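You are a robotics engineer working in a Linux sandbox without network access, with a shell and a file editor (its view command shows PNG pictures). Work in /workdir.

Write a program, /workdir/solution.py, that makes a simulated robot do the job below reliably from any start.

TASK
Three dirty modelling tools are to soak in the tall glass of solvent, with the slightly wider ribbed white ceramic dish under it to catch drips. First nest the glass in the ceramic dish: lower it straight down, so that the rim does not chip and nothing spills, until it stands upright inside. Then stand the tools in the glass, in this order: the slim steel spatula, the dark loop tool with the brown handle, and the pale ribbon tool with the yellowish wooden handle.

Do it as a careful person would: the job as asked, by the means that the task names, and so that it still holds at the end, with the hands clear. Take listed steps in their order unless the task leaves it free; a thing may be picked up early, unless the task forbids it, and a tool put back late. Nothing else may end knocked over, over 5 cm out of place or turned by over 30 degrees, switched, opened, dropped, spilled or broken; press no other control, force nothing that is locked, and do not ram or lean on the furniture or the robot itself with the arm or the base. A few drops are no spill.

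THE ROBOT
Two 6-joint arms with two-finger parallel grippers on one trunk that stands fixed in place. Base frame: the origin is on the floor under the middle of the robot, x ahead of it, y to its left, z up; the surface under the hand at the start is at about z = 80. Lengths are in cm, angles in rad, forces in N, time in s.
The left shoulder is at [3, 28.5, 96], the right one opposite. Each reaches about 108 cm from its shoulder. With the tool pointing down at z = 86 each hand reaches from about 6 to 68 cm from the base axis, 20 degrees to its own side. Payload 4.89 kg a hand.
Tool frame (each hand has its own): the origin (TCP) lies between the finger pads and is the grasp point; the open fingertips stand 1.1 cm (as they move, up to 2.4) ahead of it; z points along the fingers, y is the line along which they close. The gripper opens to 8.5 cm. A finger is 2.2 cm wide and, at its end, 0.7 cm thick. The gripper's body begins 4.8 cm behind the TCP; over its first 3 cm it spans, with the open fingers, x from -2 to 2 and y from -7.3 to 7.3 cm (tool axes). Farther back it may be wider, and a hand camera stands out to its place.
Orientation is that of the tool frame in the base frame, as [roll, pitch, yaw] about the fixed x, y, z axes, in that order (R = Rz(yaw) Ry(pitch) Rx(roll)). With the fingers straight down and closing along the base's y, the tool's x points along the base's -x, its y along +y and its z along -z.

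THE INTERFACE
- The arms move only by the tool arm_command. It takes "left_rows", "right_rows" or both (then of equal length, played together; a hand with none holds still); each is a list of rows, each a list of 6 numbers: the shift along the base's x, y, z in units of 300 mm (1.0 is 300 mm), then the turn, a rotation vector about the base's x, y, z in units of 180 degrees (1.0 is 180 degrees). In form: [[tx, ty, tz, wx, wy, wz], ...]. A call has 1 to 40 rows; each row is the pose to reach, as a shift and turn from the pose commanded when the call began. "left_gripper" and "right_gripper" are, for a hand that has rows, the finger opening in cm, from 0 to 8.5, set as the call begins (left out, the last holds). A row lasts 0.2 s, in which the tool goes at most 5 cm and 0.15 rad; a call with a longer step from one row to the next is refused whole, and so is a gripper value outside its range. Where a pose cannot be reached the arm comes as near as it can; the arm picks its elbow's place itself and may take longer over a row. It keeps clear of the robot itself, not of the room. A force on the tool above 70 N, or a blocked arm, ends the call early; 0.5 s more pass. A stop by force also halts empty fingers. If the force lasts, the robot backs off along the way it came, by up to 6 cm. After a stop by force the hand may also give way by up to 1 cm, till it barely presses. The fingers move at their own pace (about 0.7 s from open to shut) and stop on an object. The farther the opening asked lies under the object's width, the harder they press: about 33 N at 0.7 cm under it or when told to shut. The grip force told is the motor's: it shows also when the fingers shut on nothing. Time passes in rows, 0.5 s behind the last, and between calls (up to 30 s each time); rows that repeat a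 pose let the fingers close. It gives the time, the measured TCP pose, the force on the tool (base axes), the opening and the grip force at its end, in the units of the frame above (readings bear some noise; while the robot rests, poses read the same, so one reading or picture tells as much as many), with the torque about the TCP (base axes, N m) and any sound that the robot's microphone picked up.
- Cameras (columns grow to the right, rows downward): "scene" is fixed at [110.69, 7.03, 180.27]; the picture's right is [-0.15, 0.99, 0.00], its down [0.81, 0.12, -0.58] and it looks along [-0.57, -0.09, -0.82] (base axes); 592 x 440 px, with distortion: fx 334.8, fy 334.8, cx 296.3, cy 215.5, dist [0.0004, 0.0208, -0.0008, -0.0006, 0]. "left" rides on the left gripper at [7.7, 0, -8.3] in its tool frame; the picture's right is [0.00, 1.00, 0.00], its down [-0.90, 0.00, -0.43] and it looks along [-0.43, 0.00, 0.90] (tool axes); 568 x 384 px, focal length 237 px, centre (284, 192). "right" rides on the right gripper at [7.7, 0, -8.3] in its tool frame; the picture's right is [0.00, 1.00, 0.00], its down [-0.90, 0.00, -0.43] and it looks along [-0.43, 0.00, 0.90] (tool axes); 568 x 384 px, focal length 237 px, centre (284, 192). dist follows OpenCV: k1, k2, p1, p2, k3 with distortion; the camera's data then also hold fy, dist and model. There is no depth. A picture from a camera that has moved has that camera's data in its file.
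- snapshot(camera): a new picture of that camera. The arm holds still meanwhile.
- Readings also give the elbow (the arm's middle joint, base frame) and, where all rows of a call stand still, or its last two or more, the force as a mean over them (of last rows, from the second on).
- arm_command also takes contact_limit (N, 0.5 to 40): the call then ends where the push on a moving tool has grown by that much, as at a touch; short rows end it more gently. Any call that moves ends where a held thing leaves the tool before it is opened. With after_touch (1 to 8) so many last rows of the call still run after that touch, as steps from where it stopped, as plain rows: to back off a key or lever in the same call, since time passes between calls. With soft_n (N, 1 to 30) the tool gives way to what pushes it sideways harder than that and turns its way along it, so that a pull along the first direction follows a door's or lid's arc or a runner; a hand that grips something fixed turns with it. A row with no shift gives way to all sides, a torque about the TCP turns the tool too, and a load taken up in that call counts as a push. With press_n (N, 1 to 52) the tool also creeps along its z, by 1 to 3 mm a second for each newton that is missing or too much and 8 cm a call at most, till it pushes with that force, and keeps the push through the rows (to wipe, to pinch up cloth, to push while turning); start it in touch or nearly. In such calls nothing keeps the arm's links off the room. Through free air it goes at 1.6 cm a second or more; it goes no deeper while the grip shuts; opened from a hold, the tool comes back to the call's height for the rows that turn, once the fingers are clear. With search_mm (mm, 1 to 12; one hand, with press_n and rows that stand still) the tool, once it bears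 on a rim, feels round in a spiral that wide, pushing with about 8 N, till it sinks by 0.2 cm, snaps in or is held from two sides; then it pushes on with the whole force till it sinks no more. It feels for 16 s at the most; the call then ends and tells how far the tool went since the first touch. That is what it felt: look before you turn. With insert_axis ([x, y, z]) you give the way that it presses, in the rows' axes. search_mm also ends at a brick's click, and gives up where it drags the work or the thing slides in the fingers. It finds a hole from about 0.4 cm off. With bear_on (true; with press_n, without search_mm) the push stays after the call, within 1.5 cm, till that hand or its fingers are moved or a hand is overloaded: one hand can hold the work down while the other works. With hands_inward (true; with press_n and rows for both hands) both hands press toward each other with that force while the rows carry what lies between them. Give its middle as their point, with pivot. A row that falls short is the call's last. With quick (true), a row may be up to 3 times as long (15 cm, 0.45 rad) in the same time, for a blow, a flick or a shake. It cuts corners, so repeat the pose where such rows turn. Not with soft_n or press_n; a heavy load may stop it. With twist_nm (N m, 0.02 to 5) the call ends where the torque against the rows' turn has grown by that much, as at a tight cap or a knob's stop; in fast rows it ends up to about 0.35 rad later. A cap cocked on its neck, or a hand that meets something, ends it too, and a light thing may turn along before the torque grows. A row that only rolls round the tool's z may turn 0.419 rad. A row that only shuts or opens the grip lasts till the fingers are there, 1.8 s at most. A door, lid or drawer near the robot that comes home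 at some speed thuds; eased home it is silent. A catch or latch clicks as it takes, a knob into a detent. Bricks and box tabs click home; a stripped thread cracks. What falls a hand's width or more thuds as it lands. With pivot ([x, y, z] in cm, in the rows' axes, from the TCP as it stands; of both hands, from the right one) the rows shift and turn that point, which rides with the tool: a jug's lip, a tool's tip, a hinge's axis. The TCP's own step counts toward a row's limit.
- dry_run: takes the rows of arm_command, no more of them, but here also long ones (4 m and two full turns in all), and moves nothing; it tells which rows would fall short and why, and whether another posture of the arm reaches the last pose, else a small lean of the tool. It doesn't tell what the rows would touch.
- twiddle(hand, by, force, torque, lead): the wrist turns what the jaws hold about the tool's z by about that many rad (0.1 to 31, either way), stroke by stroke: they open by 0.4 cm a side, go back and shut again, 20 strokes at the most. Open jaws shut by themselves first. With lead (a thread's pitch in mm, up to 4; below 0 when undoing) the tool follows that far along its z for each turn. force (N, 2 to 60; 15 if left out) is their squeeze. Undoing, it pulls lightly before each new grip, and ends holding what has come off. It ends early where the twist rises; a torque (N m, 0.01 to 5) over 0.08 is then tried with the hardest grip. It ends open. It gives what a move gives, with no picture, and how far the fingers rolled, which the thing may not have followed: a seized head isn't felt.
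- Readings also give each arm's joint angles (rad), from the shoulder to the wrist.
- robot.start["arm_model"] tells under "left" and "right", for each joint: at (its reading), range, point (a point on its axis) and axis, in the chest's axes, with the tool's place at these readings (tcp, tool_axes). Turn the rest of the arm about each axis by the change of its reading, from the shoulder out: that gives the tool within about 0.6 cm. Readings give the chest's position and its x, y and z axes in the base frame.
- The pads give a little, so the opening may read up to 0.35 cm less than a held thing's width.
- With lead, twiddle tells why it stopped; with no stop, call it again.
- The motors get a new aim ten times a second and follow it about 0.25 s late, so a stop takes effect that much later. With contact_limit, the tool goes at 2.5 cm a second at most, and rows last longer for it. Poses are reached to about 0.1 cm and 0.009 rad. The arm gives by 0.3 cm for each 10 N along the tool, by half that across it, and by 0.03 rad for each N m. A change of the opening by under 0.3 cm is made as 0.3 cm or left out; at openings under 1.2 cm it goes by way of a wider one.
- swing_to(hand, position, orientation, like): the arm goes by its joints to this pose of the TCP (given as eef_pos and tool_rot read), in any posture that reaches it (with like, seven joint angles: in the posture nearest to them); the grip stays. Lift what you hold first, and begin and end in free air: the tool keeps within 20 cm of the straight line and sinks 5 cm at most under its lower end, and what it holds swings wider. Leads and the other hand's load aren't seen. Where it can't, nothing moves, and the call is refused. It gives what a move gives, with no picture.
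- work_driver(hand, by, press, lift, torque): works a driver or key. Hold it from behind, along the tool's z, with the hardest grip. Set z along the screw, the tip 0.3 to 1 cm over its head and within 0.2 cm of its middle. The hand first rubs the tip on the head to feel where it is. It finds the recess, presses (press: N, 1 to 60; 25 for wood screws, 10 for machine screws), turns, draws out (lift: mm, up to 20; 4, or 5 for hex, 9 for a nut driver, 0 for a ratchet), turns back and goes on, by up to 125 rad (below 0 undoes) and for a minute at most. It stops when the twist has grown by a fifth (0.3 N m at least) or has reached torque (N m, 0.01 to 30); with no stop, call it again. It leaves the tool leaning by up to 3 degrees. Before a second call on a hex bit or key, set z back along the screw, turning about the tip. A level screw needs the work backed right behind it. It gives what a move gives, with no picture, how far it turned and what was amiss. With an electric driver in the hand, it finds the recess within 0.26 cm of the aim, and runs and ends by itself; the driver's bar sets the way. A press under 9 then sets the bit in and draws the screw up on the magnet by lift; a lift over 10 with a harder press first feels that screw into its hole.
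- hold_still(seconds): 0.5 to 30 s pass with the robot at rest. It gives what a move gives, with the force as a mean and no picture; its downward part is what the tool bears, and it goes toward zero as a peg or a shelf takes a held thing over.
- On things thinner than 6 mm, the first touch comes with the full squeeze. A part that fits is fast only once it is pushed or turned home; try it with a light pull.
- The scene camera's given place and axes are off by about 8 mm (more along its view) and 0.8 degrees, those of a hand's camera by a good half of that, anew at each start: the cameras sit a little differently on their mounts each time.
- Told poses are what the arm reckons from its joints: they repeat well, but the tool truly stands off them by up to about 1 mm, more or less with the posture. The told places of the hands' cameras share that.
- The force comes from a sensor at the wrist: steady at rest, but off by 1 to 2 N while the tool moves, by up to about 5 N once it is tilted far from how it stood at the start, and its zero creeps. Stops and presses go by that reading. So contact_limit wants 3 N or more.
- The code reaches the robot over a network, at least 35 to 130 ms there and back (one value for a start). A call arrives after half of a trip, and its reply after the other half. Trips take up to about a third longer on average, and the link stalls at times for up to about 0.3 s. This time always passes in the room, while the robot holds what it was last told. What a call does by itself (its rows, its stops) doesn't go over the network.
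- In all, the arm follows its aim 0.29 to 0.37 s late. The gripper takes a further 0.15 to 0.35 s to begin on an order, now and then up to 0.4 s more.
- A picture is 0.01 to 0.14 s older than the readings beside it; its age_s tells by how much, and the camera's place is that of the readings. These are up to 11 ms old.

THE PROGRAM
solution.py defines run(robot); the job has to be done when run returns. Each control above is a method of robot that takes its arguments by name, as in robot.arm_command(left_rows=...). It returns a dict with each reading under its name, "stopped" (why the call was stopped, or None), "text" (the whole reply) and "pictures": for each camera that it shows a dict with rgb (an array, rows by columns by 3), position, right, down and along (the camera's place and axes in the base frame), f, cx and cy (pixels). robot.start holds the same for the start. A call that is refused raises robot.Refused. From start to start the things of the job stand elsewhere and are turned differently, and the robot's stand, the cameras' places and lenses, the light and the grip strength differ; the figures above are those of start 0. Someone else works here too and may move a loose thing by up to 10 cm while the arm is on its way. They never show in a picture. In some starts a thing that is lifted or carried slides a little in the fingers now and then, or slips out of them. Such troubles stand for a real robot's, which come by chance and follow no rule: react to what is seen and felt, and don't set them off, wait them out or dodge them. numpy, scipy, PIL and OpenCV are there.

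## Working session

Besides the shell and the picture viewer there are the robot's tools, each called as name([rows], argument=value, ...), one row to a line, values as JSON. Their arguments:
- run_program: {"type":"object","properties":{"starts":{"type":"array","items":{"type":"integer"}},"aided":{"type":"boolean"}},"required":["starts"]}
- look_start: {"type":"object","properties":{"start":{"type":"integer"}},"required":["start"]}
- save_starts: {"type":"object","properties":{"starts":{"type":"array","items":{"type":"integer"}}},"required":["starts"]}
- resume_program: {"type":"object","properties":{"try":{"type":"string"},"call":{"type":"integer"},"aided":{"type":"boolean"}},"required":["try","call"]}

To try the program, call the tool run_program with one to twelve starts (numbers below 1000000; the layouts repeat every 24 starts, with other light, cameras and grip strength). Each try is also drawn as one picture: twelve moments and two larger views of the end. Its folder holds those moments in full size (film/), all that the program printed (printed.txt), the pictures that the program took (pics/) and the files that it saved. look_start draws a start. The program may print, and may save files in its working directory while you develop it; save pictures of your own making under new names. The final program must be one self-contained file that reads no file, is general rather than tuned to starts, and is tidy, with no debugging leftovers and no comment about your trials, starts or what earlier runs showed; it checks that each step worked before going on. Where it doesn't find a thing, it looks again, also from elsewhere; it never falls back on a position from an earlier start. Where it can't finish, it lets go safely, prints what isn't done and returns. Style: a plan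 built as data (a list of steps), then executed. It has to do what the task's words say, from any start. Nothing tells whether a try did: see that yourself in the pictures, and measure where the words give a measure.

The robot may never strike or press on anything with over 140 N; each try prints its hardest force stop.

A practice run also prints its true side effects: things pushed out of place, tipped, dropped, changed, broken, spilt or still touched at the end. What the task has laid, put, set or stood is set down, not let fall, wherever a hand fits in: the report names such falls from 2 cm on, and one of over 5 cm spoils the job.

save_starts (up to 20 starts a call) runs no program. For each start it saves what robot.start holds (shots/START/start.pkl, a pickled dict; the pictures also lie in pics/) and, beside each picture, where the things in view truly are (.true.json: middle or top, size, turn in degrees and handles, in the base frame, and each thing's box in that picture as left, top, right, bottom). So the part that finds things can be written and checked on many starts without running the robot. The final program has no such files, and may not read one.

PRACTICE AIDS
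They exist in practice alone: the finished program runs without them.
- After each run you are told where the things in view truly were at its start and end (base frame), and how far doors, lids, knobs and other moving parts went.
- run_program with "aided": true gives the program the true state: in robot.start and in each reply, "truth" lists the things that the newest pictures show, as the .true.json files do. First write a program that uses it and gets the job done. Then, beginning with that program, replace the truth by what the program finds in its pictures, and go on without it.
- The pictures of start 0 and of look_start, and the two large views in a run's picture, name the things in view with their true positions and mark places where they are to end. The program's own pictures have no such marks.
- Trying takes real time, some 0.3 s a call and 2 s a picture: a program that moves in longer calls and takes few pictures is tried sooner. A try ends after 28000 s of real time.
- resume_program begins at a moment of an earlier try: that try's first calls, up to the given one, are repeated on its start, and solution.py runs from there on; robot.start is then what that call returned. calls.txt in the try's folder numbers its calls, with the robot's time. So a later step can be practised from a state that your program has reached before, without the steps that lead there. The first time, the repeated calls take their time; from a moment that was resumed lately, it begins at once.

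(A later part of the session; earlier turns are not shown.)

```bash
cd /workdir && cat src/f_tool.py src/g_plan.py
```

```text
# ---------------------------------------------------------------- finding the tools

@dataclass(frozen=True)
class Finish:
    """A surface's tone and its tolerances. Yellowness fades with the light; a rare finish is not seen near by."""
    tone: tuple
    tolerance: tuple
    fading: float = 0.0
    rare: bool = False

    def match(self, tones):
        off = tones - np.float32(self.tone)
        off[..., 2] -= self.fading * off[..., 0]
        off /= np.float32(self.tolerance)
        return 1 / (1 + 0.25 * np.einsum("...k,...k", off, off) ** 2)


@dataclass(frozen=True)
class Part:
    """A stretch of a tool, measured from its butt. With a weight below 0 it must not look like this."""
    start: float
    length: int
    radius: float
    finish: Finish
    weight: float


@dataclass(frozen=True)
class Tool:
    name: str
    length: float
    parts: tuple
    sure: float           # a score that no other thing reaches
    grips: tuple          # where it may be held, from the butt, best first
    lean: float           # the hand's best lean for that, in degrees
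    widths: tuple         # least and greatest opening while it is held
    tip_radius: float
    two_ended: bool = False
    blurred_parts: tuple = ()         # how it looks from afar, where that differs


ANY = Finish((5.5, 0.2, 0.2), (9, 9, 9))
STEEL = Finish((5.8, 0.08, 0.08), (9, 0.08, 0.08), rare=True)
BROWN = Finish((5.05, 0.45, 0.115), (0.65, 0.11, 0.042), 0.05, rare=True)
BLURRED_BROWN = Finish((4.95, 0.47, 0.17), (0.5, 0.07, 0.05), rare=True)
PALE_WOOD = Finish((5.85, 0.31, 0.26), (1.0, 0.065, 0.05))
DULL_METAL = Finish((5.5, 0.22, 0.18), (1.1, 0.2, 0.1))
FERRULE = Finish((4.7, 0.35, 0.18), (0.9, 0.18, 0.1))

SPATULA = Tool(
    "steel spatula", 16.0,
    (Part(0.0, 5, 0.25, STEEL, 0.3), Part(5.0, 6, 0.25, STEEL, 0.4), Part(11.0, 5, 0.25, STEEL, 0.3),
     Part(-1.2, 1, 0.25, STEEL, -0.6), Part(16.2, 1, 0.25, STEEL, -0.6)),
    sure=0.62, grips=(4.3, 5.0), lean=56, widths=(0.2, 0.9), tip_radius=0.45, two_ended=True)
LOOP_TOOL = Tool(
    "dark loop tool", 11.1,
    (Part(0.05, 3, 0.42, BROWN, 0.35), Part(3.05, 4, 0.42, BROWN, 0.4), Part(7.4, 1, 0.17, DULL_METAL, 0.25),
     Part(-1.2, 1, 0.42, BROWN, -0.7), Part(9.0, 1, 0.42, BROWN, -0.7), Part(11.3, 2, 0.2, ANY, -0.4)),
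    sure=0.44, grips=(1.4, 1.9), lean=66, widths=(0.35, 1.2), tip_radius=0.9,
    blurred_parts=(Part(0.05, 3, 0.42, BLURRED_BROWN, 0.45), Part(3.05, 4, 0.42, BLURRED_BROWN, 0.55),
                   Part(-1.2, 1, 0.42, BLURRED_BROWN, -0.7), Part(8.6, 1, 0.42, BLURRED_BROWN, -0.7)))
RIBBON_TOOL = Tool(
    "pale ribbon tool", 15.9,
    (Part(0.3, 7, 0.63, PALE_WOOD, 0.35), Part(7.5, 5, 0.46, PALE_WOOD, 0.3), Part(12.7, 2, 0.3, FERRULE, 0.35),
     Part(-1.1, 1, 0.6, PALE_WOOD, -0.2), Part(11.4, 1, 0.3, FERRULE, -0.6), Part(15.4, 1, 0.3, FERRULE, -0.5)),
    sure=0.53, grips=(2.0, 3.0, 4.0), lean=54, widths=(0.45, 1.8), tip_radius=0.4)

TONE_STEPS = np.float32([0.15, 0.03, 0.03])       # differences in tone that just catch the eye
USUAL_LIGHT, DEEP_SHADE = 5.8, 4.6
TOP_CELL = 0.2


def across(radius):
    """Where to sample across a rod: the ground near by, its flank, three places on it, and so on out."""
    half = np.array([0.5 * radius, radius + 0.25, radius + 1.1])
    return np.r_[-half[::-1], 0.0, half]


def rod_evidence(tones, finish):
    """How much seven tones taken across a rod (first axis) look like one, from 0 to 1."""
    left, on, right = tones[1], (tones[2] + tones[3] + tones[4]) / 3, tones[5]
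    offset, span = (on - left) / TONE_STEPS, (right - left) / TONE_STEPS
    share = np.clip(np.einsum("...k,...k", offset, span) / (np.einsum("...k,...k", span, span) + 1e-3), 0, 1)
    offset -= share[..., None] * span
    contrast = np.einsum("...k,...k", offset, offset) ** 0.75
    evidence = contrast / (contrast + 2.0)
    if not finish.rare:
        return evidence * finish.match(on)
    alike = [finish.match(tone) for tone in (tones[0], *tones[2:5], tones[6])]
    return (evidence * (alike[1] + 2 * alike[2] + alike[3]) / 4
            * (1 - np.maximum(alike[0], alike[4]) + 0.55 * np.minimum(alike[0], alike[4])))


def tool_score(parts, evidences):
    score = 1.0
    for part, evidence in zip(parts, evidences):
        score = score * ((evidence + 0.02) ** part.weight if part.weight > 0 else 1 + part.weight * evidence)
    return score


@dataclass(frozen=True)
class Rod:
    """Where a tool is: its butt, the direction from there to its tip, and how well that was seen."""
    tool: Tool
    butt: np.ndarray
    axis: np.ndarray
    score: float = 0.0

    def at(self, distance):
        return self.butt + np.multiply.outer(distance, self.axis)

    @property
    def middle(self):
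        return self.at(self.tool.length / 2)

    @property
    def tip(self):
        return self.at(self.tool.length)

    def reversed(self):
        """The tool the other way round, with its handle where it was."""
        handle = max(part.start + part.length for part in self.tool.parts if part.finish == self.tool.parts[0].finish
                     and part.weight > 0)
        return replace(self, butt=self.at(handle), axis=-self.axis)

    def carried(self, p, R):
        """From a hand's frame into the room."""
        return replace(self, butt=p + R @ self.butt, axis=R @ self.axis)

    def seen_from(self, p, R):
        """From the room into a hand's frame."""
        return replace(self, butt=(self.butt - p) @ R, axis=self.axis @ R)

    def balls(self, count=16):
        stations = np.linspace(0.3, self.tool.length - self.tool.tip_radius, count)
        solid = [part for part in self.tool.parts if part.weight > 0]
        radii = np.interp(stations, [part.start + part.length / 2 for part in solid], [part.radius for part in solid])
        return np.column_stack([self.at(stations), np.r_[radii[:-1], self.tool.tip_radius]])


def rod_scores(pictures, tool, butts, axes, coloured=True):
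    """How well the pictures show the tool at each of these places, from 0 to 1."""
    sums, counts = np.zeros((2, len(tool.parts), len(butts)))
    for picture in pictures:
        sides = unit(np.cross(axes, butts + axes * tool.length / 2 - picture.position))[:, None, None]
        for index, part in enumerate(tool.parts):
            stations = part.start + np.arange(part.length)[:, None] + [0.17, 0.5, 0.83]
            line = butts[:, None, None] + stations[..., None] * axes[:, None, None]
            tones, seen = picture.sample(picture.tones, line + np.multiply.outer(across(part.radius), sides))
            tones = tones.mean(axis=3)
            seen = seen[1:-1].all(axis=(0, 3)) & (tones[..., 0].max(axis=0) > DEEP_SHADE)
            weights = np.where(seen, 1.0, 0.25)
            evidence = np.where(seen, rod_evidence(tones, part.finish if coloured else ANY), 0.15)
            sums[index] += np.sum(weights * evidence, axis=1)
            counts[index] += weights.sum(axis=1)
    return tool_score(tool.parts, sums / counts)


def fit_rod(pictures, rod, side, pivot, steps, coloured=True):
    """Refine a rod. The steps: along it, toward side, across both, and turns about pivot toward the last two."""
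    frame = aimed(rod.axis, side).T[[2, 0, 1]]

    def places(x):
        axes = unit(rod.axis + x[:, 3:] @ frame[1:])
        return rod.at(pivot) + x[:, :3] @ frame - pivot * axes, axes

    def score(x):
        return rod_scores(pictures, rod.tool, *places(x), coloured)

    best = climb(score, np.zeros(5), steps)[None]
    butts, axes = places(best)
    return Rod(rod.tool, butts[0], axes[0], float(score(best)[0]))


def laid_on(bench, rod):
    """The rod, given from above, resting on the ground under it."""
    stations = np.linspace(0, rod.tool.length, 16)
    slope, level = np.polyfit(stations, bench.height(rod.at(stations)), 1)
    return replace(rod, butt=np.r_[rod.butt[:2], level + 0.35], axis=unit(np.r_[unit(rod.axis[:2]), slope]))


def top_view(pictures, bench, low, high):
    """The pictures blended into one view from straight above, and the place of each of its cells."""
    grid = level_grid(low, high, TOP_CELL)
    grid[..., 2] = bench.height(grid) + 0.35
    total, weights = np.zeros(grid.shape, np.float32), np.zeros(grid.shape[:2], np.float32)
    for picture in pictures:
        tones, seen = picture.sample(picture.tones, grid)
        coarse = grid[2::5, 2::5]
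        offsets = picture.position - coarse
        sharpness = bench.in_sight(picture.position, coarse) * (offsets[..., 2] / np.sum(offsets ** 2, axis=-1)) ** 4
        weight = cv2.resize(np.float32(1e6 * sharpness), seen.shape[::-1]) * seen
        weight *= cv2.blur(np.float32(weight > 0), (15, 15)) ** 4
        lit = np.float32(seen & (tones[..., 0] > DEEP_SHADE))
        tones[..., 0] -= cv2.blur((tones[..., 0] - USUAL_LIGHT) * lit, (61, 61)) / (cv2.blur(lit, (61, 61)) + 0.2)
        total += tones * weight[..., None]
        weights += weight
    roughness = cv2.morphologyEx(np.float32(grid[..., 2]), cv2.MORPH_GRADIENT, np.ones((7, 7)))
    usable = (weights > 1e-3) & (roughness < 1.8) & bench.covers(grid)
    return np.where(usable[..., None], total / (weights[..., None] + 1e-9), np.nan).astype(np.float32), grid


def distinct(rods, count):
    """The best rods, without those that repeat a better one."""
    kept = []
    for rod in sorted(rods, key=lambda rod: -rod.score):
        if all(np.linalg.norm(rod.at(3.5) - better.at(3.5)) > 3 and np.linalg.norm(rod.middle - better.middle) > 3
               for better in kept):
            kept.append(rod)
    return kept[:count]


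def shifted(image, right, down):
    """The image as seen so many cm farther right and down."""
    return cv2.warpAffine(image, np.float32([[1, 0, -right / TOP_CELL], [0, 1, -down / TOP_CELL]]), image.shape[1::-1])


def lying_candidates(view, grid, tool, count, blurred):
    """The likeliest places of the tool in a top view, best first."""
    parts = blurred and tool.blurred_parts or tool.parts
    middle, found = np.array(view.shape[1::-1]) / 2, []
    for azimuth in np.radians(np.arange(0, 180, 2.5)):
        axes = np.column_stack([heading(azimuth)[1::-1], heading(azimuth + np.pi / 2)[1::-1]])
        size = np.int32(2 * middle @ np.abs(axes))
        to_view = np.column_stack([axes, middle - axes @ size / 2])
        turned = cv2.warpAffine(view, to_view, size, flags=cv2.INTER_LINEAR | cv2.WARP_INVERSE_MAP,
                                borderValue=(np.nan,) * 3)
        turned = cv2.filter2D(turned, -1, np.full((1, round(1 / TOP_CELL)), TOP_CELL))
        pieces = {key: np.nan_to_num(rod_evidence([shifted(turned, 0, w) for w in across(key[0])], key[1]))
                  for key in {(part.radius, part.finish) for part in parts}}
        for way in (1,) if tool.two_ended else (1, -1):
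            score = tool_score(parts, [
                shifted(cv2.blur(pieces[part.radius, part.finish], (round(part.length / TOP_CELL) - 4, 1)),
                        way * (part.start + part.length / 2), 0) for part in parts])
            for _ in range(count):
                _, best, _, (column, row) = cv2.minMaxLoc(score)
                cv2.circle(score, (column, row), round(3 / TOP_CELL), 0, -1)
                butt = grid[0, 0] + TOP_CELL * np.r_[(to_view @ [column, row, 1])[::-1], 0]
                found.append(Rod(tool, butt, way * heading(azimuth), best))
    return distinct(found, count)


def supported(bench, tool, butts, axes):
    """How believable it is that the tool rests there, neither sunk into the ground nor floating, from 0 to 1."""
    points = butts[:, None] + np.linspace(0, tool.length, 6)[:, None] * axes[:, None]
    ground = bench.height(points[:, :, None] + 3.0 * SPOKES[::6])
    sunk = (ground.min(axis=-1) - points[..., 2]).max(axis=-1)
    afloat = (points[..., 2] - ground.max(axis=-1)).min(axis=-1) - 0.9
    return 1 / (1 + np.maximum(0, np.maximum(sunk, afloat)) ** 2)


def in_depth(pictures, bench, picture, rod):
    """Slide a rod's ends along one picture's rays to where all the pictures agree best."""
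    heights = np.arange(TABLE_Z + 0.3, TABLE_Z + 9.5, 0.3)
    butts, tips = (picture.on_level(picture.project(end), z.ravel())
                   for end, z in zip((rod.butt, rod.tip), np.meshgrid(heights, heights)))
    axes = unit(tips - butts)
    butts = (butts + tips - axes * rod.tool.length) / 2
    scores = rod_scores(pictures, rod.tool, butts, axes) * supported(bench, rod.tool, butts, axes)
    best = np.argmax(scores - 0.1 * np.abs(axes[:, 2]))
    return Rod(rod.tool, butts[best], axes[best], scores[best])


def spotted(pictures, bench, tool, centre, reach):
    """Likely places of a tool round centre, on the table or on what stands there, each seen in one picture."""
    low, high = centre[:2] - reach, centre[:2] + reach
    ground = bench.height(level_grid(low, high, 1.0))
    raised = ground > TABLE_Z + 3
    levels = [np.median(ground[part]) + 0.4 for part in (raised, ~raised) if part.mean() > 0.03]
    rods = []
    for picture, level in itertools.product(pictures, levels):
        grid = level_grid(low, high, TOP_CELL, level)
        tones, seen = picture.sample(picture.tones, grid)
        tones[~seen] = np.nan
        blurred = np.linalg.norm(picture.position - centre) > 30
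        rods += [in_depth(pictures, bench, picture, rod) for rod in lying_candidates(tones, grid, tool, 2, blurred)]
    return rods


def refined(pictures, rod):
    """The rod fitted in all its freedoms, whichever way round suits the pictures better."""
    def fit(start):
        return fit_rod(pictures, start, np.cross(UP, start.axis), 4.0, (0.25, 0.15, 0.2, 0.025, 0.035))

    rod = fit(rod)
    return rod if rod.tool.two_ended else max(rod, fit(rod.reversed()), key=lambda option: option.score)


# ---------------------------------------------------------------- planning moves

ROUGH_HAND = np.array([[0, 0, -1, 4.5], [0, 4, -6, 4], [0, -4, -6, 4], [7, 0, -10, 3.5], [0, 0, -12, 5.0]])
LINK_MARGIN = 1.5         # kept between the arm's links and the room
ARM_GAP = 6.0             # kept between the two arms
JOINT_TRAVEL = np.array([50.0, 50.0, 40.0, 20.0, 16.0, 8.0])      # cm that a turn of 1 rad is worth
CAMERA_AIM = aimed([-0.2, 0, 1], np.array([1.0, 0, 0]))           # the middle of the view past the fingers


def gaps(centres, radii, other_centres, other_radii):
    """The narrowest gap between two sets of balls, for each pose in a batch."""
    squares = (np.sum(centres ** 2, axis=-1)[..., None] + np.sum(other_centres ** 2, axis=-1)[..., None, :]
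               - 2 * centres @ np.swapaxes(other_centres, -1, -2))
    return (np.sqrt(np.abs(squares)) - radii[:, None] - other_radii).min(axis=(-2, -1))


def travel(a, b):
    return np.linalg.norm((a - b) * JOINT_TRAVEL, axis=-1)


def strain(q):
    """A cost for a nearly straight wrist or a tightly folded elbow."""
    return 6 * np.maximum(0.65 - np.sin(q[..., 4]), 0) + 6 * np.maximum(q[..., 2] - 2.4, 0)


def through(poses, spacing=0.5):
    """Hand poses along straight ways through these poses."""
< truncated lines 318-348 >
...lf.body.arms[hand].balls(self.body.joints(hand) if postures is None else postures, ROUGH_HAND)
        return centres.reshape(-1, 3), np.tile(radii, len(centres))

    def slack(self, hand, q, on_hand, ignore=(), other_postures=None):
        """The least room to spare in each posture, with the balls on_hand riding along."""
        arm = self.body.arms[hand]
        centres, radii = arm.balls(q, on_hand)
        radii[:-len(on_hand)] += LINK_MARGIN
        slack = (self.distance(centres, ignore) - radii).min(axis=1)
        centres, radii = arm.balls(q, ROUGH_HAND)
        inner, outer = slice(len(arm.links[1]) + len(arm.links[2])), slice(-len(ROUGH_HAND), None)
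        own = gaps(centres[:, outer], radii[outer], centres[:, inner], radii[inner]) - 1.0
        apart = gaps(centres, radii, *self.rough_balls(other(hand), other_postures)) - ARM_GAP
        return np.minimum(slack, np.minimum(own, apart))

    def reach(self, hand, p, R, on_hand, ignore=(), other_postures=None):
        """The postures for a batch of hand poses and their slack, which is -inf out of reach."""
        q, reached = self.body.arms[hand].solve(p, R)
        return q, np.where(reached, self.slack(hand, q, on_hand, ignore, other_postures), -np.inf)

    def way_slack(self, hand, poses, on_hand, ignore=(), other_postures=None):
        """The least slack on the straight ways through these hand poses."""
        q, slack = self.reach(hand, *through(poses, 1.5), on_hand, ignore, other_postures)
        return slack.min() if np.abs(np.diff(q, axis=0)).max() < 0.3 else -np.inf

    def route(self, hand, goal, on_hand, low=None):
        """Dense hand poses along a clear way to the posture goal; it keeps the point low near the ground."""
        arm, start = self.body.arms[hand], self.body.joints(hand)
        allowed = min(0.0, self.slack(hand, np.array([start, goal]), on_hand).min())

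        def postures(bends, count):
            share = np.linspace(0, 1, count)[:, None]
            q = start + share * (goal - start) + np.sin(np.pi * share * np.arange(1, 5)) @ bends
            return np.clip(q, np.minimum(arm.low, start), np.maximum(arm.high, start))

        def costs(bends):
            q = postures(bends, 36)
            lack = np.maximum(allowed - self.slack(hand, q.reshape(-1, 6), on_hand), 0).reshape(len(q), -1)
            cost = travel(q[:, 1:], q[:, :-1]).sum(axis=1) + 30 * lack.sum(axis=1) + 200 * lack.max(axis=1)
            if low is not None:
                p, R = arm.poses(q.reshape(-1, 6))
                points = p + R @ low
                cost += 6 * (points[:, 2] - self.bench.height(points)).reshape(len(q), -1).mean(axis=1)
            return cost

        def is_clear(bends):
            return self.slack(hand, postures(bends, 200), on_hand).min() > allowed - 0.3

        best = np.zeros((4, 6))
        if low is None and is_clear(best):
            return arm.poses(postures(best, 200))
        for reserve in (0.0, 0.6, 1.2, 0.9):
            mean = np.outer([1, 0, 0.25, 0], reserve * (arm.rest - (start + goal) / 2) * [0, 1, 1, 1, 1, 0])
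            spread = np.outer([1.0, 0.5, 0.3, 0.2], [0.15, 0.15, 0.2, 0.25, 0.25, 0.3])
            best = mean
            for _ in range(16):
                bends = np.concatenate([best[None], mean + spread * self.random.standard_normal((70, 4, 6))])
                elite = bends[np.argsort(costs(bends))[:10]]
                best, mean, spread = elite[0], elite.mean(axis=0), 0.6 * spread + 0.4 * elite.std(axis=0)
            if is_clear(best):
                return arm.poses(postures(best, 200))
        raise Failed(f"found no clear way for the {hand} arm")

    def viewpoints(self, hand, points, distance, other_postures=None):
        """The postures that have all the points in clear view, and the direction from them to the camera in each."""
        azimuth, elevation, roll = (np.radians(a).ravel() for a in np.meshgrid(
            np.arange(0, 360, 15), (20, 32, 45, 58, 71, 84), (0, 45, -45, 90, -90, 180)))
        directions = np.column_stack([np.cos(azimuth) * np.cos(elevation), np.sin(azimuth) * np.cos(elevation),
                                      np.sin(elevation)])
        R = aimed(-directions, UP) @ turn(np.outer(roll, UP)) @ CAMERA_AIM.T
        target = np.mean(points, axis=0)
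        eyes = target + distance * directions
        q, slack = self.reach(hand, eyes - R @ CAMERA_AT, R, hand_balls(FULL_OPEN, 2.5), (), other_postures)
        right, down, ahead = np.moveaxis((points - eyes[:, None]) @ R @ CAMERA_AXES, -1, 0)
        lower_edge = np.where(np.abs(right) < 0.25 * ahead, 0.5, 0.12)
        framed = np.all((np.abs(right) < 1.1 * ahead) & (down > -0.76 * ahead) & (down < lower_edge * ahead), axis=1)
        sight = target + directions[:, None] * np.linspace(9, distance, 8)[:, None]
        unhidden = gaps(sight, np.zeros(8), *self.rough_balls(other(hand), other_postures)) > 0
        usable = (slack > 0) & framed & unhidden & self.bench.in_sight(eyes[:, None], points).all(axis=1)
        return q[usable], directions[usable]


# ---------------------------------------------------------------- planning the glass's way into the dish

GLASS_HOLDS = ((70, 7.0), (62, 10.0), (45, 11.8), (0, 11.2))     # the hand's lean, its height over the foot
CARRY_HEIGHT = 1.2
OVER_DISH = DISH.height + 0.9


@dataclass(frozen=True)
class GlassPlan:
    """One hand's way of holding the glass: its orientation at the pick and at the dish."""
    hand: str
    height: float
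    pick: np.ndarray
    place: np.ndarray

    def at(self, centre, R, foot=0.0):
        """The hand pose that holds the glass round centre, with its foot so far over the table."""
        return np.r_[centre[:2], TABLE_Z + foot + self.height], R

    def clear_of(self, centre, R, foot=0.0):
        """The pose from which the open hand slides round the glass."""
        level = R[:, 2] * [1, 1, 0]
        back = -unit(level) * 7.5 + UP if np.linalg.norm(level) > 0.5 else UP * 8.0
        return self.at(centre, R, foot)[0] + back, R

    def beside(self, glass, dish, foot):
        """The pose that holds the glass next to the dish, on the side that it comes from."""
        gap = min(np.linalg.norm((glass - dish)[:2]), GLASS.radius + DISH.radius + 1.6)
        return self.at(dish[:2] + gap * unit((glass - dish)[:2]), self.place, foot)

    def way(self, glass, dish):
        """The hand's poses at the glass and on the way from there, and those at the dish."""
        return ([self.clear_of(glass, self.pick), self.at(glass, self.pick), self.beside(glass, dish, CARRY_HEIGHT)],
                [self.beside(glass, dish, OVER_DISH), self.at(dish, self.place, OVER_DISH),
                 self.at(dish, self.place, DISH.floor), self.clear_of(dish, self.place, DISH.floor)])


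def plan_glass(room, parked):
    """The best way to take the glass by its wall and carry it into the dish."""
    glass, dish = room.rims[GLASS], room.rims[DISH]
    azimuths = np.radians(np.arange(0, 360, 15))
    on_hand = hand_balls(FULL_OPEN, 0.8)
    options = []
    for hand, (rank, (lean, height)) in itertools.product(HANDS, enumerate(GLASS_HOLDS)):
        plans = [GlassPlan(hand, height, R, R) for R in (leaning(a, np.radians(lean)) for a in azimuths)]

        def costs(centre, foot):
            poses = [pose for plan in plans for pose in (plan.at(centre, plan.pick, foot),
                                                         plan.clear_of(centre, plan.pick, foot))]
            q, slack = room.reach(hand, *map(np.array, zip(*poses)), on_hand, [GLASS], parked[other(hand)])
            return np.where(slack > 0, strain(q) - 0.5 * np.minimum(slack, 2), np.inf).reshape(-1, 2).max(axis=1), q[::2]

        (at_glass, q_glass), (at_dish, q_dish) = costs(glass, 0.0), costs(dish, DISH.floor)
        for i, j in itertools.product(np.flatnonzero(at_glass < np.inf), np.flatnonzero(at_dish < np.inf)):
            swing = np.linalg.norm(rotvec(plans[i].pick.T @ plans[j].pick))
            cost = 5 * rank + 1.5 * swing + at_glass[i] + at_dish[j] + travel(q_glass[i], q_dish[j]) / 40
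            options.append((cost, replace(plans[i], place=plans[j].pick)))
    for _, plan in sorted(options, key=lambda option: option[0])[:150]:
        if room.way_slack(plan.hand, sum(plan.way(glass, dish), []), on_hand, [GLASS], parked[other(plan.hand)]) > 0:
            return plan
    raise Failed("found no way to carry the glass to the dish")


# ---------------------------------------------------------------- planning a tool's way into the glass

PAD_CORNER = np.array([-PAD_HALF, 0.0, TIP_Z])       # what touches down first when the hand leans
TOOL_OPENING = 2.7


@dataclass(frozen=True)
class Grasp:
    """A pinch near a lying tool's butt, with the hand leaning along it so that the tool points ahead."""
    hand: str
    grip: float
    lean: float
    twist: float = 0.0

    def pose(self, rod):
        R = leaning(np.arctan2(rod.axis[1], rod.axis[0]) + self.twist, self.lean)
        return rod.at(self.grip) - UP * rod.tool.parts[0].radius - R @ PAD_CORNER, R

    def approach(self, rod):
        """The poses on the way in: standing off, hovering, just over the grip."""
        p, R = self.pose(rod)
        back = -unit(R[:, 0] * [1, 1, 0] + R[:, 2] * [1, 1, 0])
        return [(p + back * 6.0 + UP * 6.0, R), (p + back * 0.7 + UP * 2.6, R), (p + UP * 1.0, R)]


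def plan_grasp(room, rod, parked):
    """The best grasp that the room allows, and the rod from the end that it takes as the butt."""
    options = []
    ends = (rod, rod.reversed()) if rod.tool.two_ended else (rod,)
    for end, hand, (rank, grip), lean, twist in itertools.product(
            ends, HANDS, enumerate(rod.tool.grips), (66, 60, 53, 45, 35), (0, 14, -14, 28, -28)):
        cost = 1.5 * rank + abs(lean - rod.tool.lean) / 8 + abs(twist) / 4
        options.append((cost, end, Grasp(hand, grip, np.radians(lean), np.radians(twist))))
    on_hand = hand_balls(TOOL_OPENING, 0.3)[len(finger_balls(0)):]
    ranked = []
    for hand in HANDS:
        own = [option for option in options if option[2].hand == hand]
        poses = [pose for _, end, grasp in own for pose in grasp.approach(end)]
        q, slack = room.reach(hand, *map(np.array, zip(*poses)), on_hand, (), parked[other(hand)])
        ranked += [(cost - 1.5 * min(spare, 1.2) + travel(first, parked[hand]) / 100, end, grasp)
                   for (cost, end, grasp), spare, first in zip(own, slack.reshape(-1, 3).min(axis=1), q[::3])
                   if spare > 0]
    for _, end, grasp in sorted(ranked, key=lambda option: option[0]):
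        if room.way_slack(grasp.hand, grasp.approach(end), on_hand, (), parked[other(grasp.hand)]) > 0:
            return grasp, end
    raise Failed(f"found no way to grip the {rod.tool.name} where it lies")


def release_opening(opening):
    return max(opening + 0.6, 1.25)


@dataclass(frozen=True)
class Insertion:
    """A straight way down into the glass: at p the tool's tip is on its floor, and the hand may sink to p + least."""
    p: np.ndarray
    R: np.ndarray
    least: float
    hover: float

    def pose(self, rise):
        return self.p + UP * rise, self.R


def plan_insertion(room, hand, held, other_postures=None, blocked=()):
    """Where to lower a held tool so that it reaches the floor by the wall, past the tools that stand there."""
    rim = room.rims[GLASS]
    floor = rim[2] - GLASS.height + GLASS.floor
    opening = release_opening(room.body.opening(hand))
    fingers = hand_balls(opening)
    fingers, tool = fingers[fingers[:, 2] > -8], held.balls()
    balls, on_tool = np.vstack([fingers, tool]), np.arange(len(fingers) + len(tool)) >= len(fingers)
    margins = np.r_[np.full(len(fingers), 0.2), np.linspace(0.15, 0.55, len(tool))]
    standing = np.vstack([[[0, 0, 0, 0]], *(rod.balls(40) for rod in room.standing.values())])
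    grip = (PAD_CORNER - held.butt) @ held.axis
    azimuths = np.radians(np.arange(0, 360, 15))
    upright = aimed(-UP, np.array([heading(a) for a in azimuths])) @ aimed(held.axis, np.array([1.0, 0, 0])).T

    def judge(x):
        """x: where the grip is over the glass, and how far the tool leans toward x and y."""
        R = turn(np.cross(UP, np.pad(x[..., 2:], ((0, 0), (0, 0), (0, 1)))).reshape(-1, 3)).reshape(*x.shape[:2], 3, 3)
        R = R @ upright[:, None]
        p = np.concatenate([rim[:2] + x[..., :2] - (R @ held.at(grip))[..., :2], floor - (R @ held.tip)[..., 2:]], axis=-1)
        centres = p[..., None, :] + balls[:, :3] @ np.swapaxes(R, -1, -2)
        out = np.linalg.norm(centres[..., :2] - rim[:2], axis=-1)
        from_wall = np.maximum(GLASS_BORE - out, np.where(on_tool, 0, np.maximum(out - GLASS.radius, 0)))
        overlap = (balls[:, 3] + margins) ** 2 - from_wall ** 2
        least = np.where(overlap > 0, rim[2] + np.sqrt(np.abs(overlap)) - centres[..., 2], -1.5).max(axis=-1)
        centres[..., 2] += np.maximum(least, 0)[..., None]
        near = centres[..., np.abs(balls[:, 1]) < opening / 2 + 1.5, :]
        offsets = near[..., None, :] - standing[:, :3]
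        offsets[..., 2] = np.maximum(offsets[..., 2], 0)
        passing = (np.linalg.norm(offsets, axis=-1) - standing[:, 3]
                   - balls[np.abs(balls[:, 1]) < opening / 2 + 1.5, 3, None]).min(axis=(-2, -1))
        upper = on_tool & (centres[..., 2] < rim[2] + 0.5) & (centres[..., 2] > floor + 7)
        to_lean = np.where(upper, GLASS_BORE - out - balls[:, 3], 3.0).min(axis=-1)
        lean = np.linalg.norm(x[..., 2:], axis=-1)
        outward = np.sum(unit(x[..., :2] + 1e-6) * x[..., 2:], axis=-1)
        cost = (2.5 * np.maximum(least, 0) + 0.8 * np.maximum(least, -0.8) + 4 * np.maximum(0.7 - passing, 0)
                + 0.8 * to_lean + 6 * np.abs(lean - 0.13) + 6 * (lean - outward))
        for tip in blocked:
            cost += 4 * np.maximum(1.5 - np.linalg.norm(centres[..., -1, :2] - tip[:2], axis=-1), 0)
        return cost, p, R, least

    best = np.zeros((len(azimuths), 1, 4))
    for spread in 0.7 ** np.arange(9):
        x = best + spread * np.array([1.2, 1.2, 0.15, 0.15]) * room.random.standard_normal((len(azimuths), 70, 4))
        x = np.concatenate([best, x], axis=1)
        best = np.take_along_axis(x, judge(x)[0].argmin(axis=1)[:, None, None], axis=1)
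    costs, p, R, least = (value[:, 0] for value in judge(best))
    hover = room.top_of(GLASS) + 3.0 - floor
    on_hand = hand_balls(opening, 1.5)
    q, slack = room.reach(hand, p + UP * hover, R, on_hand, list(room.rims), other_postures)
    costs = costs + travel(q, room.body.joints(hand)) / 35
    for i in np.argsort(costs):
        plan = Insertion(p[i], R[i], least[i], hover)
        way = [plan.pose(hover), plan.pose(max(least[i], 0))]
        if slack[i] > 0 and least[i] < 4.5 and room.way_slack(hand, way, on_hand, list(room.rims), other_postures) > 0:
            return plan
    raise Failed(f"found no way to lower the {held.tool.name} into the glass")
```

```bash
cd /workdir && cat src/h_job.py
```

```text
# ---------------------------------------------------------------- the job

# Passes of a hand over the bench: from, to, pictures, the camera's side (degrees), the fingers' slant in x and y.
SURVEY = {
    "right": (((66, -10, 125), (54, -10, 125), 3, 50, (0.9, 0.5)),
              ((82, -22, 125), (58, -22, 125), 4, 70, (0.6, 1.0)),
              ((66, -42, 119), (56, -42, 119), 2, 125, (0.25, -0.1)),
              ((40, -28, 118), (32, -42, 118), 2, 180, (0, 0)),
              ((33, -20, 118), (40, -6, 118), 2, 180, (0, 0))),
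    "left": (((32, 40, 118), (40, 28, 118), 2, 180, (0, 0)),
             ((33, 18, 118), (40, 6, 118), 2, 180, (0, 0)),
             ((58, 4, 124), (58, 22, 124), 3, -50, (0.9, -0.3)),
             ((70, 24, 122), (84, 24, 122), 3, -60, (0.55, -0.6)),
             ((88, 32, 125), (66, 32, 125), 4, -75, (0.4, -1.0)),
             ((66, 44, 119), (52, 44, 119), 3, 235, (0.25, 0.1)))}
PARKING = {"left": (38.0, 50.0, 120.0), "right": (38.0, -50.0, 120.0)}
TOOL_SURE, TOOL_LIKELY = 0.52, 0.38
GLASS_WIDTHS, GLASS_SQUEEZE = (5.7, 6.7), 5.2


def ring(centre, radius):
    return centre + radius * SPOKES[::12]


def from_above(directions):
    return 3 * (1 - directions[:, 2])


def afresh(dislike, target, earlier):
    """A dislike for view directions that also shuns those of earlier pictures."""
    taken = [unit(picture.position - target) for picture in earlier]
    return lambda directions: dislike(directions) + sum(
        8 * np.maximum(0.6 - np.linalg.norm(directions - direction, axis=1), 0) for direction in taken)


class Job:
    """The steps of the job, and what they learn along the way."""

    def __init__(self, robot):
        self.robot, self.body = robot, Body(robot)
        self.room = Room(self.body)
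        self.cameras = {hand: Camera() for hand in HANDS}
        self.parked = {hand: self.body.arms[hand].solve(np.array(PARKING[hand]), leaning(np.pi))[0][0] for hand in HANDS}
        self.overview = None      # the bench from above, and the places of its cells
        self.last_seen = {}       # tool: about where it lay when last seen, or where it was lost

    # ---- moving and looking

    def check(self, stopped):
        if stopped:
            raise Failed(stopped)

    def go(self, hand, goal, load=None):
        """Take a hand to a posture by a clear way; a load (a rod in the hand's frame) is kept low."""
        on_hand = hand_balls(self.body.opening(hand), 2.0)
        if self.room.bench is None:
            path = self.body.arms[hand].poses(joint_line([self.body.joints(hand), goal]))
        elif load is None:
            path = self.room.route(hand, goal, on_hand)
        else:
            path = self.room.route(hand, goal, np.vstack([on_hand, padded(load.balls(), 2.2)]), load.middle)
        self.check(self.body.follow(hand, path, 4.0 if load is None else 2.5))

    def go_to_pose(self, hand, pose, load=None):
        q, reached = self.body.arms[hand].solve(*pose)
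        if not reached[0]:
            raise Failed(f"the {hand} arm cannot reach {np.round(pose[0])}")
        self.go(hand, q[0], load)

    def park(self, hand):
        if travel(self.body.joints(hand), self.parked[hand]) > 2:
            self.go(hand, self.parked[hand])
        if self.body.opening(hand) < FULL_OPEN - 0.5:
            self.body.grip(hand, FULL_OPEN)

    def look(self, hand):
        balls = [np.column_stack([centres[0], radii]) for centres, radii in (
            self.body.arms[h].balls(self.body.joints(h), hand_balls(self.body.opening(h))) for h in HANDS)]
        return Picture(self.cameras[hand], self.robot.snapshot(camera=hand)["pictures"][hand], np.vstack(balls))

    def best_view(self, hand, points, distances, dislike, other_postures):
        """The cost and posture of the best view of the points; dislike rates the directions toward the camera."""
        views = [(np.inf, None)]
        for distance in distances:
            q, directions = self.room.viewpoints(hand, points, distance, other_postures)
            costs = dislike(directions) + strain(q) / 3 + travel(q, self.body.joints(hand)) / 120 + distance / 8
            views += zip(costs, q)
        return min(views, key=lambda view: view[0])

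    def watch(self, hand, points, distances, dislike, other_postures=None):
        """Bring a hand's camera to where it sees the points while the other arm goes through these postures."""
        postures = np.vstack([self.body.joints(other(hand)), *([] if other_postures is None else other_postures)])
        _, posture = self.best_view(hand, points, distances, dislike, postures)
        if posture is None:
            raise Failed(f"the {hand} camera finds no clear view")
        self.go(hand, posture)

    def photograph(self, points, distances, dislike, earlier=()):
        """A picture of the points, by whichever hand suits, from another side than the earlier ones."""
        dislike = afresh(dislike, np.mean(points, axis=0), earlier)
        views = {hand: self.best_view(hand, points, distances, dislike, self.parked[other(hand)]) for hand in HANDS}
        hand = min(HANDS, key=lambda h: views[h][0])
        if views[hand][1] is None:
            raise Failed(f"no camera can get a view of {np.round(np.mean(points, axis=0))}")
        self.park(other(hand))
        if self.body.opening(hand) < FULL_OPEN - 0.5:
            self.park(hand)
        self.go(hand, views[hand][1])
        return self.look(hand)

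    def against_table(self, rim):
        """A dislike for directions that do not show a rim at a slant with the bare table behind it."""
        def dislike(directions):
            behind = ring(rim, 4.5) - (directions * (rim[2] - TABLE_Z) / directions[:, 2:])[:, None]
            bare = self.room.bench.covers(behind) & (self.room.bench.height(behind) < TABLE_Z + 0.3)
            return 5 * np.abs(directions[:, 2] - 0.85) + 4 * (1 - bare.mean(axis=1))
        return dislike

    # ---- surveying

    def survey_pictures(self):
        pictures, shift = [], self.room.random.uniform(-1.5, 1.5, 3) * [1, 1, 0]
        self.park("left")
        for hand, passes in SURVEY.items():
            for first, last, count, side, slant in passes:
                for p in np.linspace(first, last, count) + shift:
                    self.go_to_pose(hand, (p, aimed([*slant, -1], heading(np.radians(side)))))
                    pictures.append(self.look(hand))
            self.park(hand)
        return pictures

    def survey(self):
        """Calibrate the cameras, find the glass and the dish, and map the bench."""
        pictures = self.survey_pictures()
        calibrate(pictures, list(self.cameras.values()))
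        balance_colours(pictures, list(self.cameras.values()))
        for vessel in GLASS, DISH:
            rim = find_rim(pictures, vessel, TABLE_Z + vessel.height)
            if rim is None:
                raise Failed(f"the {vessel.name} is nowhere to be seen")
            self.room.rims[vessel] = rim
        self.room.bench = Bench(surface_points(pictures), self.room.rims.values())
        self.overview = top_view(pictures, self.room.bench, *WORK_AREA)

    # ---- the glass and the dish

    def sight(self, vessel, pictures, reach=13.0):
        """Take the vessel's place from these pictures, if they show it near where it was."""
        known = self.room.rims[vessel]
        rim = find_rim(pictures, vessel, known[2], known, (reach, reach))
        if rim is not None:
            self.room.rims[vessel] = rim
        return rim is not None

    def locate(self, vessel):
        """Look for a vessel from one side after another, in ever wider bounds."""
        pictures = []
        for reach in 13.0, 13.0, 20.0, 35.0, 50.0:
            known = self.room.rims[vessel]
            pictures.append(self.photograph(ring(known, 5), (22 + reach / 2,), self.against_table(known), pictures))
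            if self.sight(vessel, pictures, reach):
                return
        raise Failed(f"the {vessel.name} is nowhere to be seen")

    def confirm(self, vessel, watcher, tolerance):
        """Make sure by the watching hand's camera that the vessel still stands about where it did."""
        known, pictures = self.room.rims[vessel], [self.look(watcher)]
        while not self.sight(vessel, pictures):
            if len(pictures) == 3:
                raise Failed(f"the {vessel.name} is not where it was")
            self.watch(watcher, ring(known, 5), (28, 36), afresh(self.against_table(known), known, pictures))
            pictures.append(self.look(watcher))
        if np.linalg.norm(self.room.rims[vessel] - known) > tolerance:
            raise Failed(f"the {vessel.name} has been moved")
        return pictures

    def nest_glass(self):
        rims = self.room.rims
        self.locate(DISH)
        self.locate(GLASS)
        plan = plan_glass(self.room, self.parked)
        hand, watcher = plan.hand, other(plan.hand)
        at_glass, at_dish = (self.body.arms[hand].solve(*map(np.array, zip(*poses)))[0]
                             for poses in plan.way(rims[GLASS], rims[DISH]))
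        self.park(hand)
        self.watch(watcher, ring(rims[GLASS], 5), (26, 32, 40), self.against_table(rims[GLASS]), at_glass[:2])
        self.take_glass(plan)
        try:
            lifted = rims[DISH] + UP * (GLASS.height + 1)
            self.watch(watcher, np.vstack([ring(rims[DISH], 5), ring(lifted, 3.5)]), (28, 34, 42),
                       self.against_table(lifted), np.vstack([at_glass, at_dish]))
            self.carry_glass(plan)
        finally:
            self.set_down_glass(plan)
        self.check_nested(watcher)

    def take_glass(self, plan):
        """Slide the open hand round the glass, looking again at each stage, and grip it."""
        hand, watcher, rims = plan.hand, other(plan.hand), self.room.rims
        start = plan.clear_of(rims[GLASS], plan.pick)
        self.go_to_pose(hand, start)
        try:
            for share, tolerance in (0.7, 1.5), (0.0, 0.8):
                self.confirm(GLASS, watcher, tolerance)
                p, R = plan.at(rims[GLASS], plan.pick)
                if self.body.feel(hand, p + share * (plan.clear_of(p, R)[0] - p), R, step=0.45):
                    raise Failed("the hand met something on its way round the glass")
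            self.confirm(GLASS, watcher, 0.8)
            if not GLASS_WIDTHS[0] < self.body.grip(hand, GLASS_SQUEEZE) < GLASS_WIDTHS[1]:
                raise Failed("the fingers did not close on the glass")
        except Failed:
            self.body.grip(hand, FULL_OPEN)
            self.body.move(hand, *start, step=1.5)
            raise

    def carry_glass(self, plan):
        """Bring the held glass low over the table to the dish, then over its rim until it hangs over the middle."""
        hand, watcher, rims = plan.hand, other(plan.hand), self.room.rims
        self.confirm(DISH, watcher, 2.0)
        glass = rims[GLASS]
        way = [self.body.pose(hand), plan.at(glass, plan.pick, CARRY_HEIGHT), plan.beside(glass, rims[DISH], CARRY_HEIGHT)]
        self.check(self.body.follow(hand, through(way), 1.2))
        rim = self.held_rim(plan, self.confirm(DISH, watcher, 1.0))
        way = [self.body.pose(hand), plan.beside(glass, rims[DISH], OVER_DISH + GLASS.height - plan.height - rim[2])]
        way.append((np.r_[rims[DISH][:2] - rim[:2], way[1][0][2]], plan.place))
        self.check(self.body.follow(hand, through(way), 1.0))
        rim = self.held_rim(plan, self.confirm(DISH, watcher, 1.0))
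        self.check(self.body.move(hand, np.r_[rims[DISH][:2] - rim[:2], self.body.pose(hand)[0][2]], step=0.3))

    def held_rim(self, plan, pictures):
        """Where the held glass's rim is, from the hand."""
        p = self.body.pose(plan.hand)[0]
        pictures = pictures + [self.look(plan.hand)]
        fits = [fit_rim(pictures, GLASS, p + UP * (GLASS.height - plan.height - slid), True) for slid in (0, 1, 2)]
        rim, score = max(fits, key=lambda fit: fit[1])
        if score < 0.6 * RIM_SEEN or np.linalg.norm((rim - p)[:2]) > 1.0:
            raise Failed("the glass does not hang upright in the hand")
        return rim - p

    def set_down_glass(self, plan):
        """Lower the glass straight down until it stands, let go and draw the hand back."""
        hand = plan.hand
        p, R = self.body.pose(hand)
        if self.body.opening(hand) > GLASS_WIDTHS[0]:
            self.body.feel(hand, plan.at(p, R, -0.5)[0], step=0.2)
        self.body.grip(hand, FULL_OPEN)
        p = self.body.pose(hand)[0]
        in_dish = np.linalg.norm((p - self.room.rims[DISH])[:2]) < DISH.radius
        self.room.rims[GLASS] = np.r_[p[:2], TABLE_Z + GLASS.height + DISH.floor * in_dish]
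        self.body.move(hand, *plan.clear_of(p, R, p[2] - TABLE_Z - plan.height), step=1.0)

    def check_nested(self, watcher):
        rims = self.room.rims
        pictures = self.confirm(GLASS, watcher, 2.0)
        pictures.append(self.photograph(ring(rims[GLASS], 5), (24, 30), self.against_table(rims[GLASS]), pictures))
        self.sight(DISH, pictures)
        rim, score = fit_rim(pictures, GLASS, rims[GLASS], True)
        if (score < RIM_SEEN or np.linalg.norm((rim - rims[DISH])[:2]) > 1.4
                or abs(rim[2] - TABLE_Z - DISH.floor - GLASS.height) > 0.7):
            raise Failed("the glass does not stand upright in the dish")

    # ---- finding a tool

    def search(self, tool, pictures, centre, reach, count):
        view = top_view(pictures, self.room.bench, centre[:2] - reach, centre[:2] + reach)
        return [laid_on(self.room.bench, rod) for rod in lying_candidates(*view, tool, count)]

    def examine(self, guess):
        """Look closely at a likely place from two sides, and fit the tool to what is there."""
        points = guess.at(np.array([0, 0.5, 1]) * guess.tool.length) + UP * 0.5
        pictures = []
        for _ in range(2):
            pictures.append(self.photograph(points, (21, 26, 32), from_above, pictures))
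        rods = [guess, *self.search(guess.tool, pictures, guess.middle, 13.0, 2)]
        fits = [fit_rod(pictures, rod, np.cross(UP, rod.axis), rod.tool.length / 2, (0.25, 0.15, 0.2, 0.025, 0.035))
                for rod in rods]
        return max(fits, key=lambda rod: rod.score)

    def guesses(self, tool):
        """Likely places of a tool: round where it was last, else by the survey, then by a new survey."""
        bench = self.room.bench
        if tool not in self.last_seen:
            rods = [laid_on(bench, rod) for rod in lying_candidates(*self.overview, tool, 5)]
            self.last_seen[tool] = rods[0].middle
            yield from rods
        centre = np.r_[self.last_seen[tool][:2], bench.height(self.last_seen[tool]) + 1]
        pictures = []
        for _ in range(3):
            pictures.append(self.photograph(ring(centre, 4), (34, 42), from_above, pictures))
        yield from self.search(tool, pictures, centre, 24.0, 3)
        self.overview = top_view(self.survey_pictures(), bench, *WORK_AREA)
        yield from (laid_on(bench, rod) for rod in lying_candidates(*self.overview, tool, 6))

    def find_tool(self, tool):
        rods = []
        for guess in self.guesses(tool):
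            try:
                rods.append(self.examine(guess))
            except Failed:
                continue
            if rods[-1].score > TOOL_SURE:
                break
        best = max(rods, key=lambda rod: rod.score, default=None)
        if best is None or best.score < TOOL_LIKELY:
            raise Failed(f"the {tool.name} is nowhere to be seen")
        self.last_seen[tool] = best.middle
        return best

    # ---- standing a tool in the glass

    def stand_tool(self, tool):
        grasp, rod = plan_grasp(self.room, self.find_tool(tool), self.parked)
        hand, watcher = grasp.hand, other(grasp.hand)
        self.park(watcher)
        held = self.pick_up(grasp, rod)
        try:
            rod = self.insert(hand, held)
        except Failed:
            self.last_seen[tool] = held.carried(*self.body.pose(hand)).middle
            if self.holds(hand, tool):
                self.lay_down(hand, held)
            raise
        self.check_standing(rod, [self.look(hand), self.look(watcher)])

    def holds(self, hand, tool):
        return tool.widths[0] < self.body.opening(hand) < tool.widths[1]

    def pick_up(self, grasp, rod):
        """Close in on a lying tool, looking again at each stage; give the tool as the hand then holds it."""
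        hand, tool = grasp.hand, rod.tool
        self.go_to_pose(hand, grasp.approach(rod)[0])
        self.body.grip(hand, TOOL_OPENING + 6 * abs(grasp.twist))
        try:
            for stage in 1, 2:
                rod = fit_rod([self.look(hand)], rod, np.cross(UP, rod.axis), grasp.grip, (0.15, 0.15, 0, 0.02, 0))
                if rod.score < 0.8 * TOOL_LIKELY:
                    raise Failed(f"the {tool.name} is no longer where it was")
                self.check(self.body.move(hand, *grasp.approach(rod)[stage], step=1.5))
            self.body.feel(hand, grasp.pose(rod)[0] - UP * 0.9, step=0.12)
            self.body.grip(hand, 0.0)
            if not self.holds(hand, tool):
                raise Failed(f"the fingers did not close on the {tool.name}")
            held = self.as_gripped(grasp, rod)
            p, R = self.body.pose(hand)
            self.check(self.body.follow(hand, through([(p, R), (p + UP * 2, R), grasp.approach(rod)[0]]), 1.2))
        except Failed:
            self.body.grip(hand, TOOL_OPENING)
            self.body.follow(hand, through([self.body.pose(hand), *grasp.approach(rod)[1::-1]]), 1.5)
            raise
        return held

    def as_gripped(self, grasp, rod):
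        """The rod in the hand's frame, drawn into the plane midway between the fingers."""
        held = rod.seen_from(*self.body.pose(grasp.hand))
        axis = unit(held.axis * [1, 0, 1])
        return replace(held, butt=held.at(grasp.grip) * [1, 0, 1] - grasp.grip * axis, axis=axis)

    def measure_held(self, hand, held, pictures):
        """The held tool as the pictures show it, in case it has slid or turned in the fingers."""
        p, R = self.body.pose(hand)
        grip = (PAD_CORNER - held.butt) @ held.axis
        rod = fit_rod(pictures, held.carried(p, R), R[:, 1], grip, (0.5, 0, 0, 0.02, 0.12), coloured=False)
        rod = fit_rod(pictures, rod, R[:, 1], grip, (0.15, 0.05, 0.1, 0.01, 0.02), coloured=False)
        return rod.seen_from(p, R)

    def insert(self, hand, held):
        """Carry the held tool over the glass, lower it until it stands on the floor, and let it go."""
        watcher, room, tool = other(hand), self.room, held.tool
        plan = plan_insertion(room, hand, held, self.parked[watcher])
        postures = self.body.arms[hand].solve(plan.p + np.outer([0, plan.hover], UP), [plan.R] * 2)[0]
        rim, side = room.rims[GLASS], plan.R[:, 1]
        self.watch(watcher, np.vstack([ring(rim, 3), rim - UP * 12, rim + UP * 13]), (25, 30, 36),
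                   lambda d: 3 * np.abs(d[:, 2] - 0.55) - 2 * np.abs(d @ side), postures)
        self.go_to_pose(hand, plan.pose(plan.hover), held)
        blocked = []
        for _ in range(4):
            pictures = [self.look(hand), self.look(watcher)]
            if not self.holds(hand, tool):
                raise Failed(f"the {tool.name} has slipped out of the hand")
            held = self.measure_held(hand, held, pictures)
            if not self.sight(GLASS, pictures):
                self.confirm(GLASS, watcher, 13.0)
            plan = plan_insertion(room, hand, held, None, blocked)
            self.shift_over_glass(hand, plan)
            lowest = max(plan.least, -1.2)
            if not self.body.feel(hand, *plan.pose(max(lowest, 0) + 1.5), step=0.45):
                self.body.feel(hand, *plan.pose(lowest), step=0.12)
            rod = held.carried(*self.body.pose(hand))
            if not self.holds(hand, tool) or self.body.pose(hand)[0][2] - plan.p[2] < max(lowest + 0.5, 1.7):
                self.body.grip(hand, release_opening(self.body.opening(hand)))
                self.check(self.body.move(hand, *plan.pose(plan.hover - 4), step=1.0))
                return rod
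            blocked.append(rod.tip)
            self.check(self.body.move(hand, *plan.pose(plan.hover), step=1.0))
        raise Failed(f"the {tool.name} does not go down into the glass")

    def shift_over_glass(self, hand, plan):
        here, there = self.body.pose(hand), plan.pose(plan.hover)
        self.check(self.body.follow(hand, straight(here, there), 1.5))

    def check_standing(self, rod, pictures):
        """Find the released tool in the glass, and keep its place for the tools that follow."""
        rod = replace(rod, butt=rod.butt - UP * (rod.tip[2] - self.room.rims[GLASS][2] + GLASS.height - GLASS.floor))
        rod = fit_rod(pictures, rod, heading(0), rod.tool.length, (0, 0.4, 0.4, 0.06, 0.06), coloured=False)
        self.room.standing[rod.tool] = rod

    def lay_down(self, hand, held):
        raise NotImplementedError

    # ---- finishing

    def withdraw(self):
        for hand in HANDS:
            self.park(hand)


WORK_AREA = (20.0, -50.0), (116.0, 60.0)

PLAN = [
    ("survey the bench", Job.survey, (), 2),
    ("nest the glass in the dish", Job.nest_glass, (), 5),
    ("stand the steel spatula in the glass", Job.stand_tool, (SPATULA,), 6),
    ("stand the dark loop tool in the glass", Job.stand_tool, (LOOP_TOOL,), 6),
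    ("stand the pale ribbon tool in the glass", Job.stand_tool, (RIBBON_TOOL,), 6),
    ("take the hands clear", Job.withdraw, (), 2),
]


def run(robot):
    job = Job(robot)
    for index, (aim, step, arguments, attempts) in enumerate(PLAN):
        for _ in range(attempts):
            try:
                step(job, *arguments)
                break
            except Failed as trouble:
                print(f"Trying to {aim}: {trouble}.")
        else:
            print("Not done: " + "; ".join(entry[0] for entry in PLAN[index:]) + ".")
            return
    print("Done: the glass stands in the dish with the three tools in it.")
```

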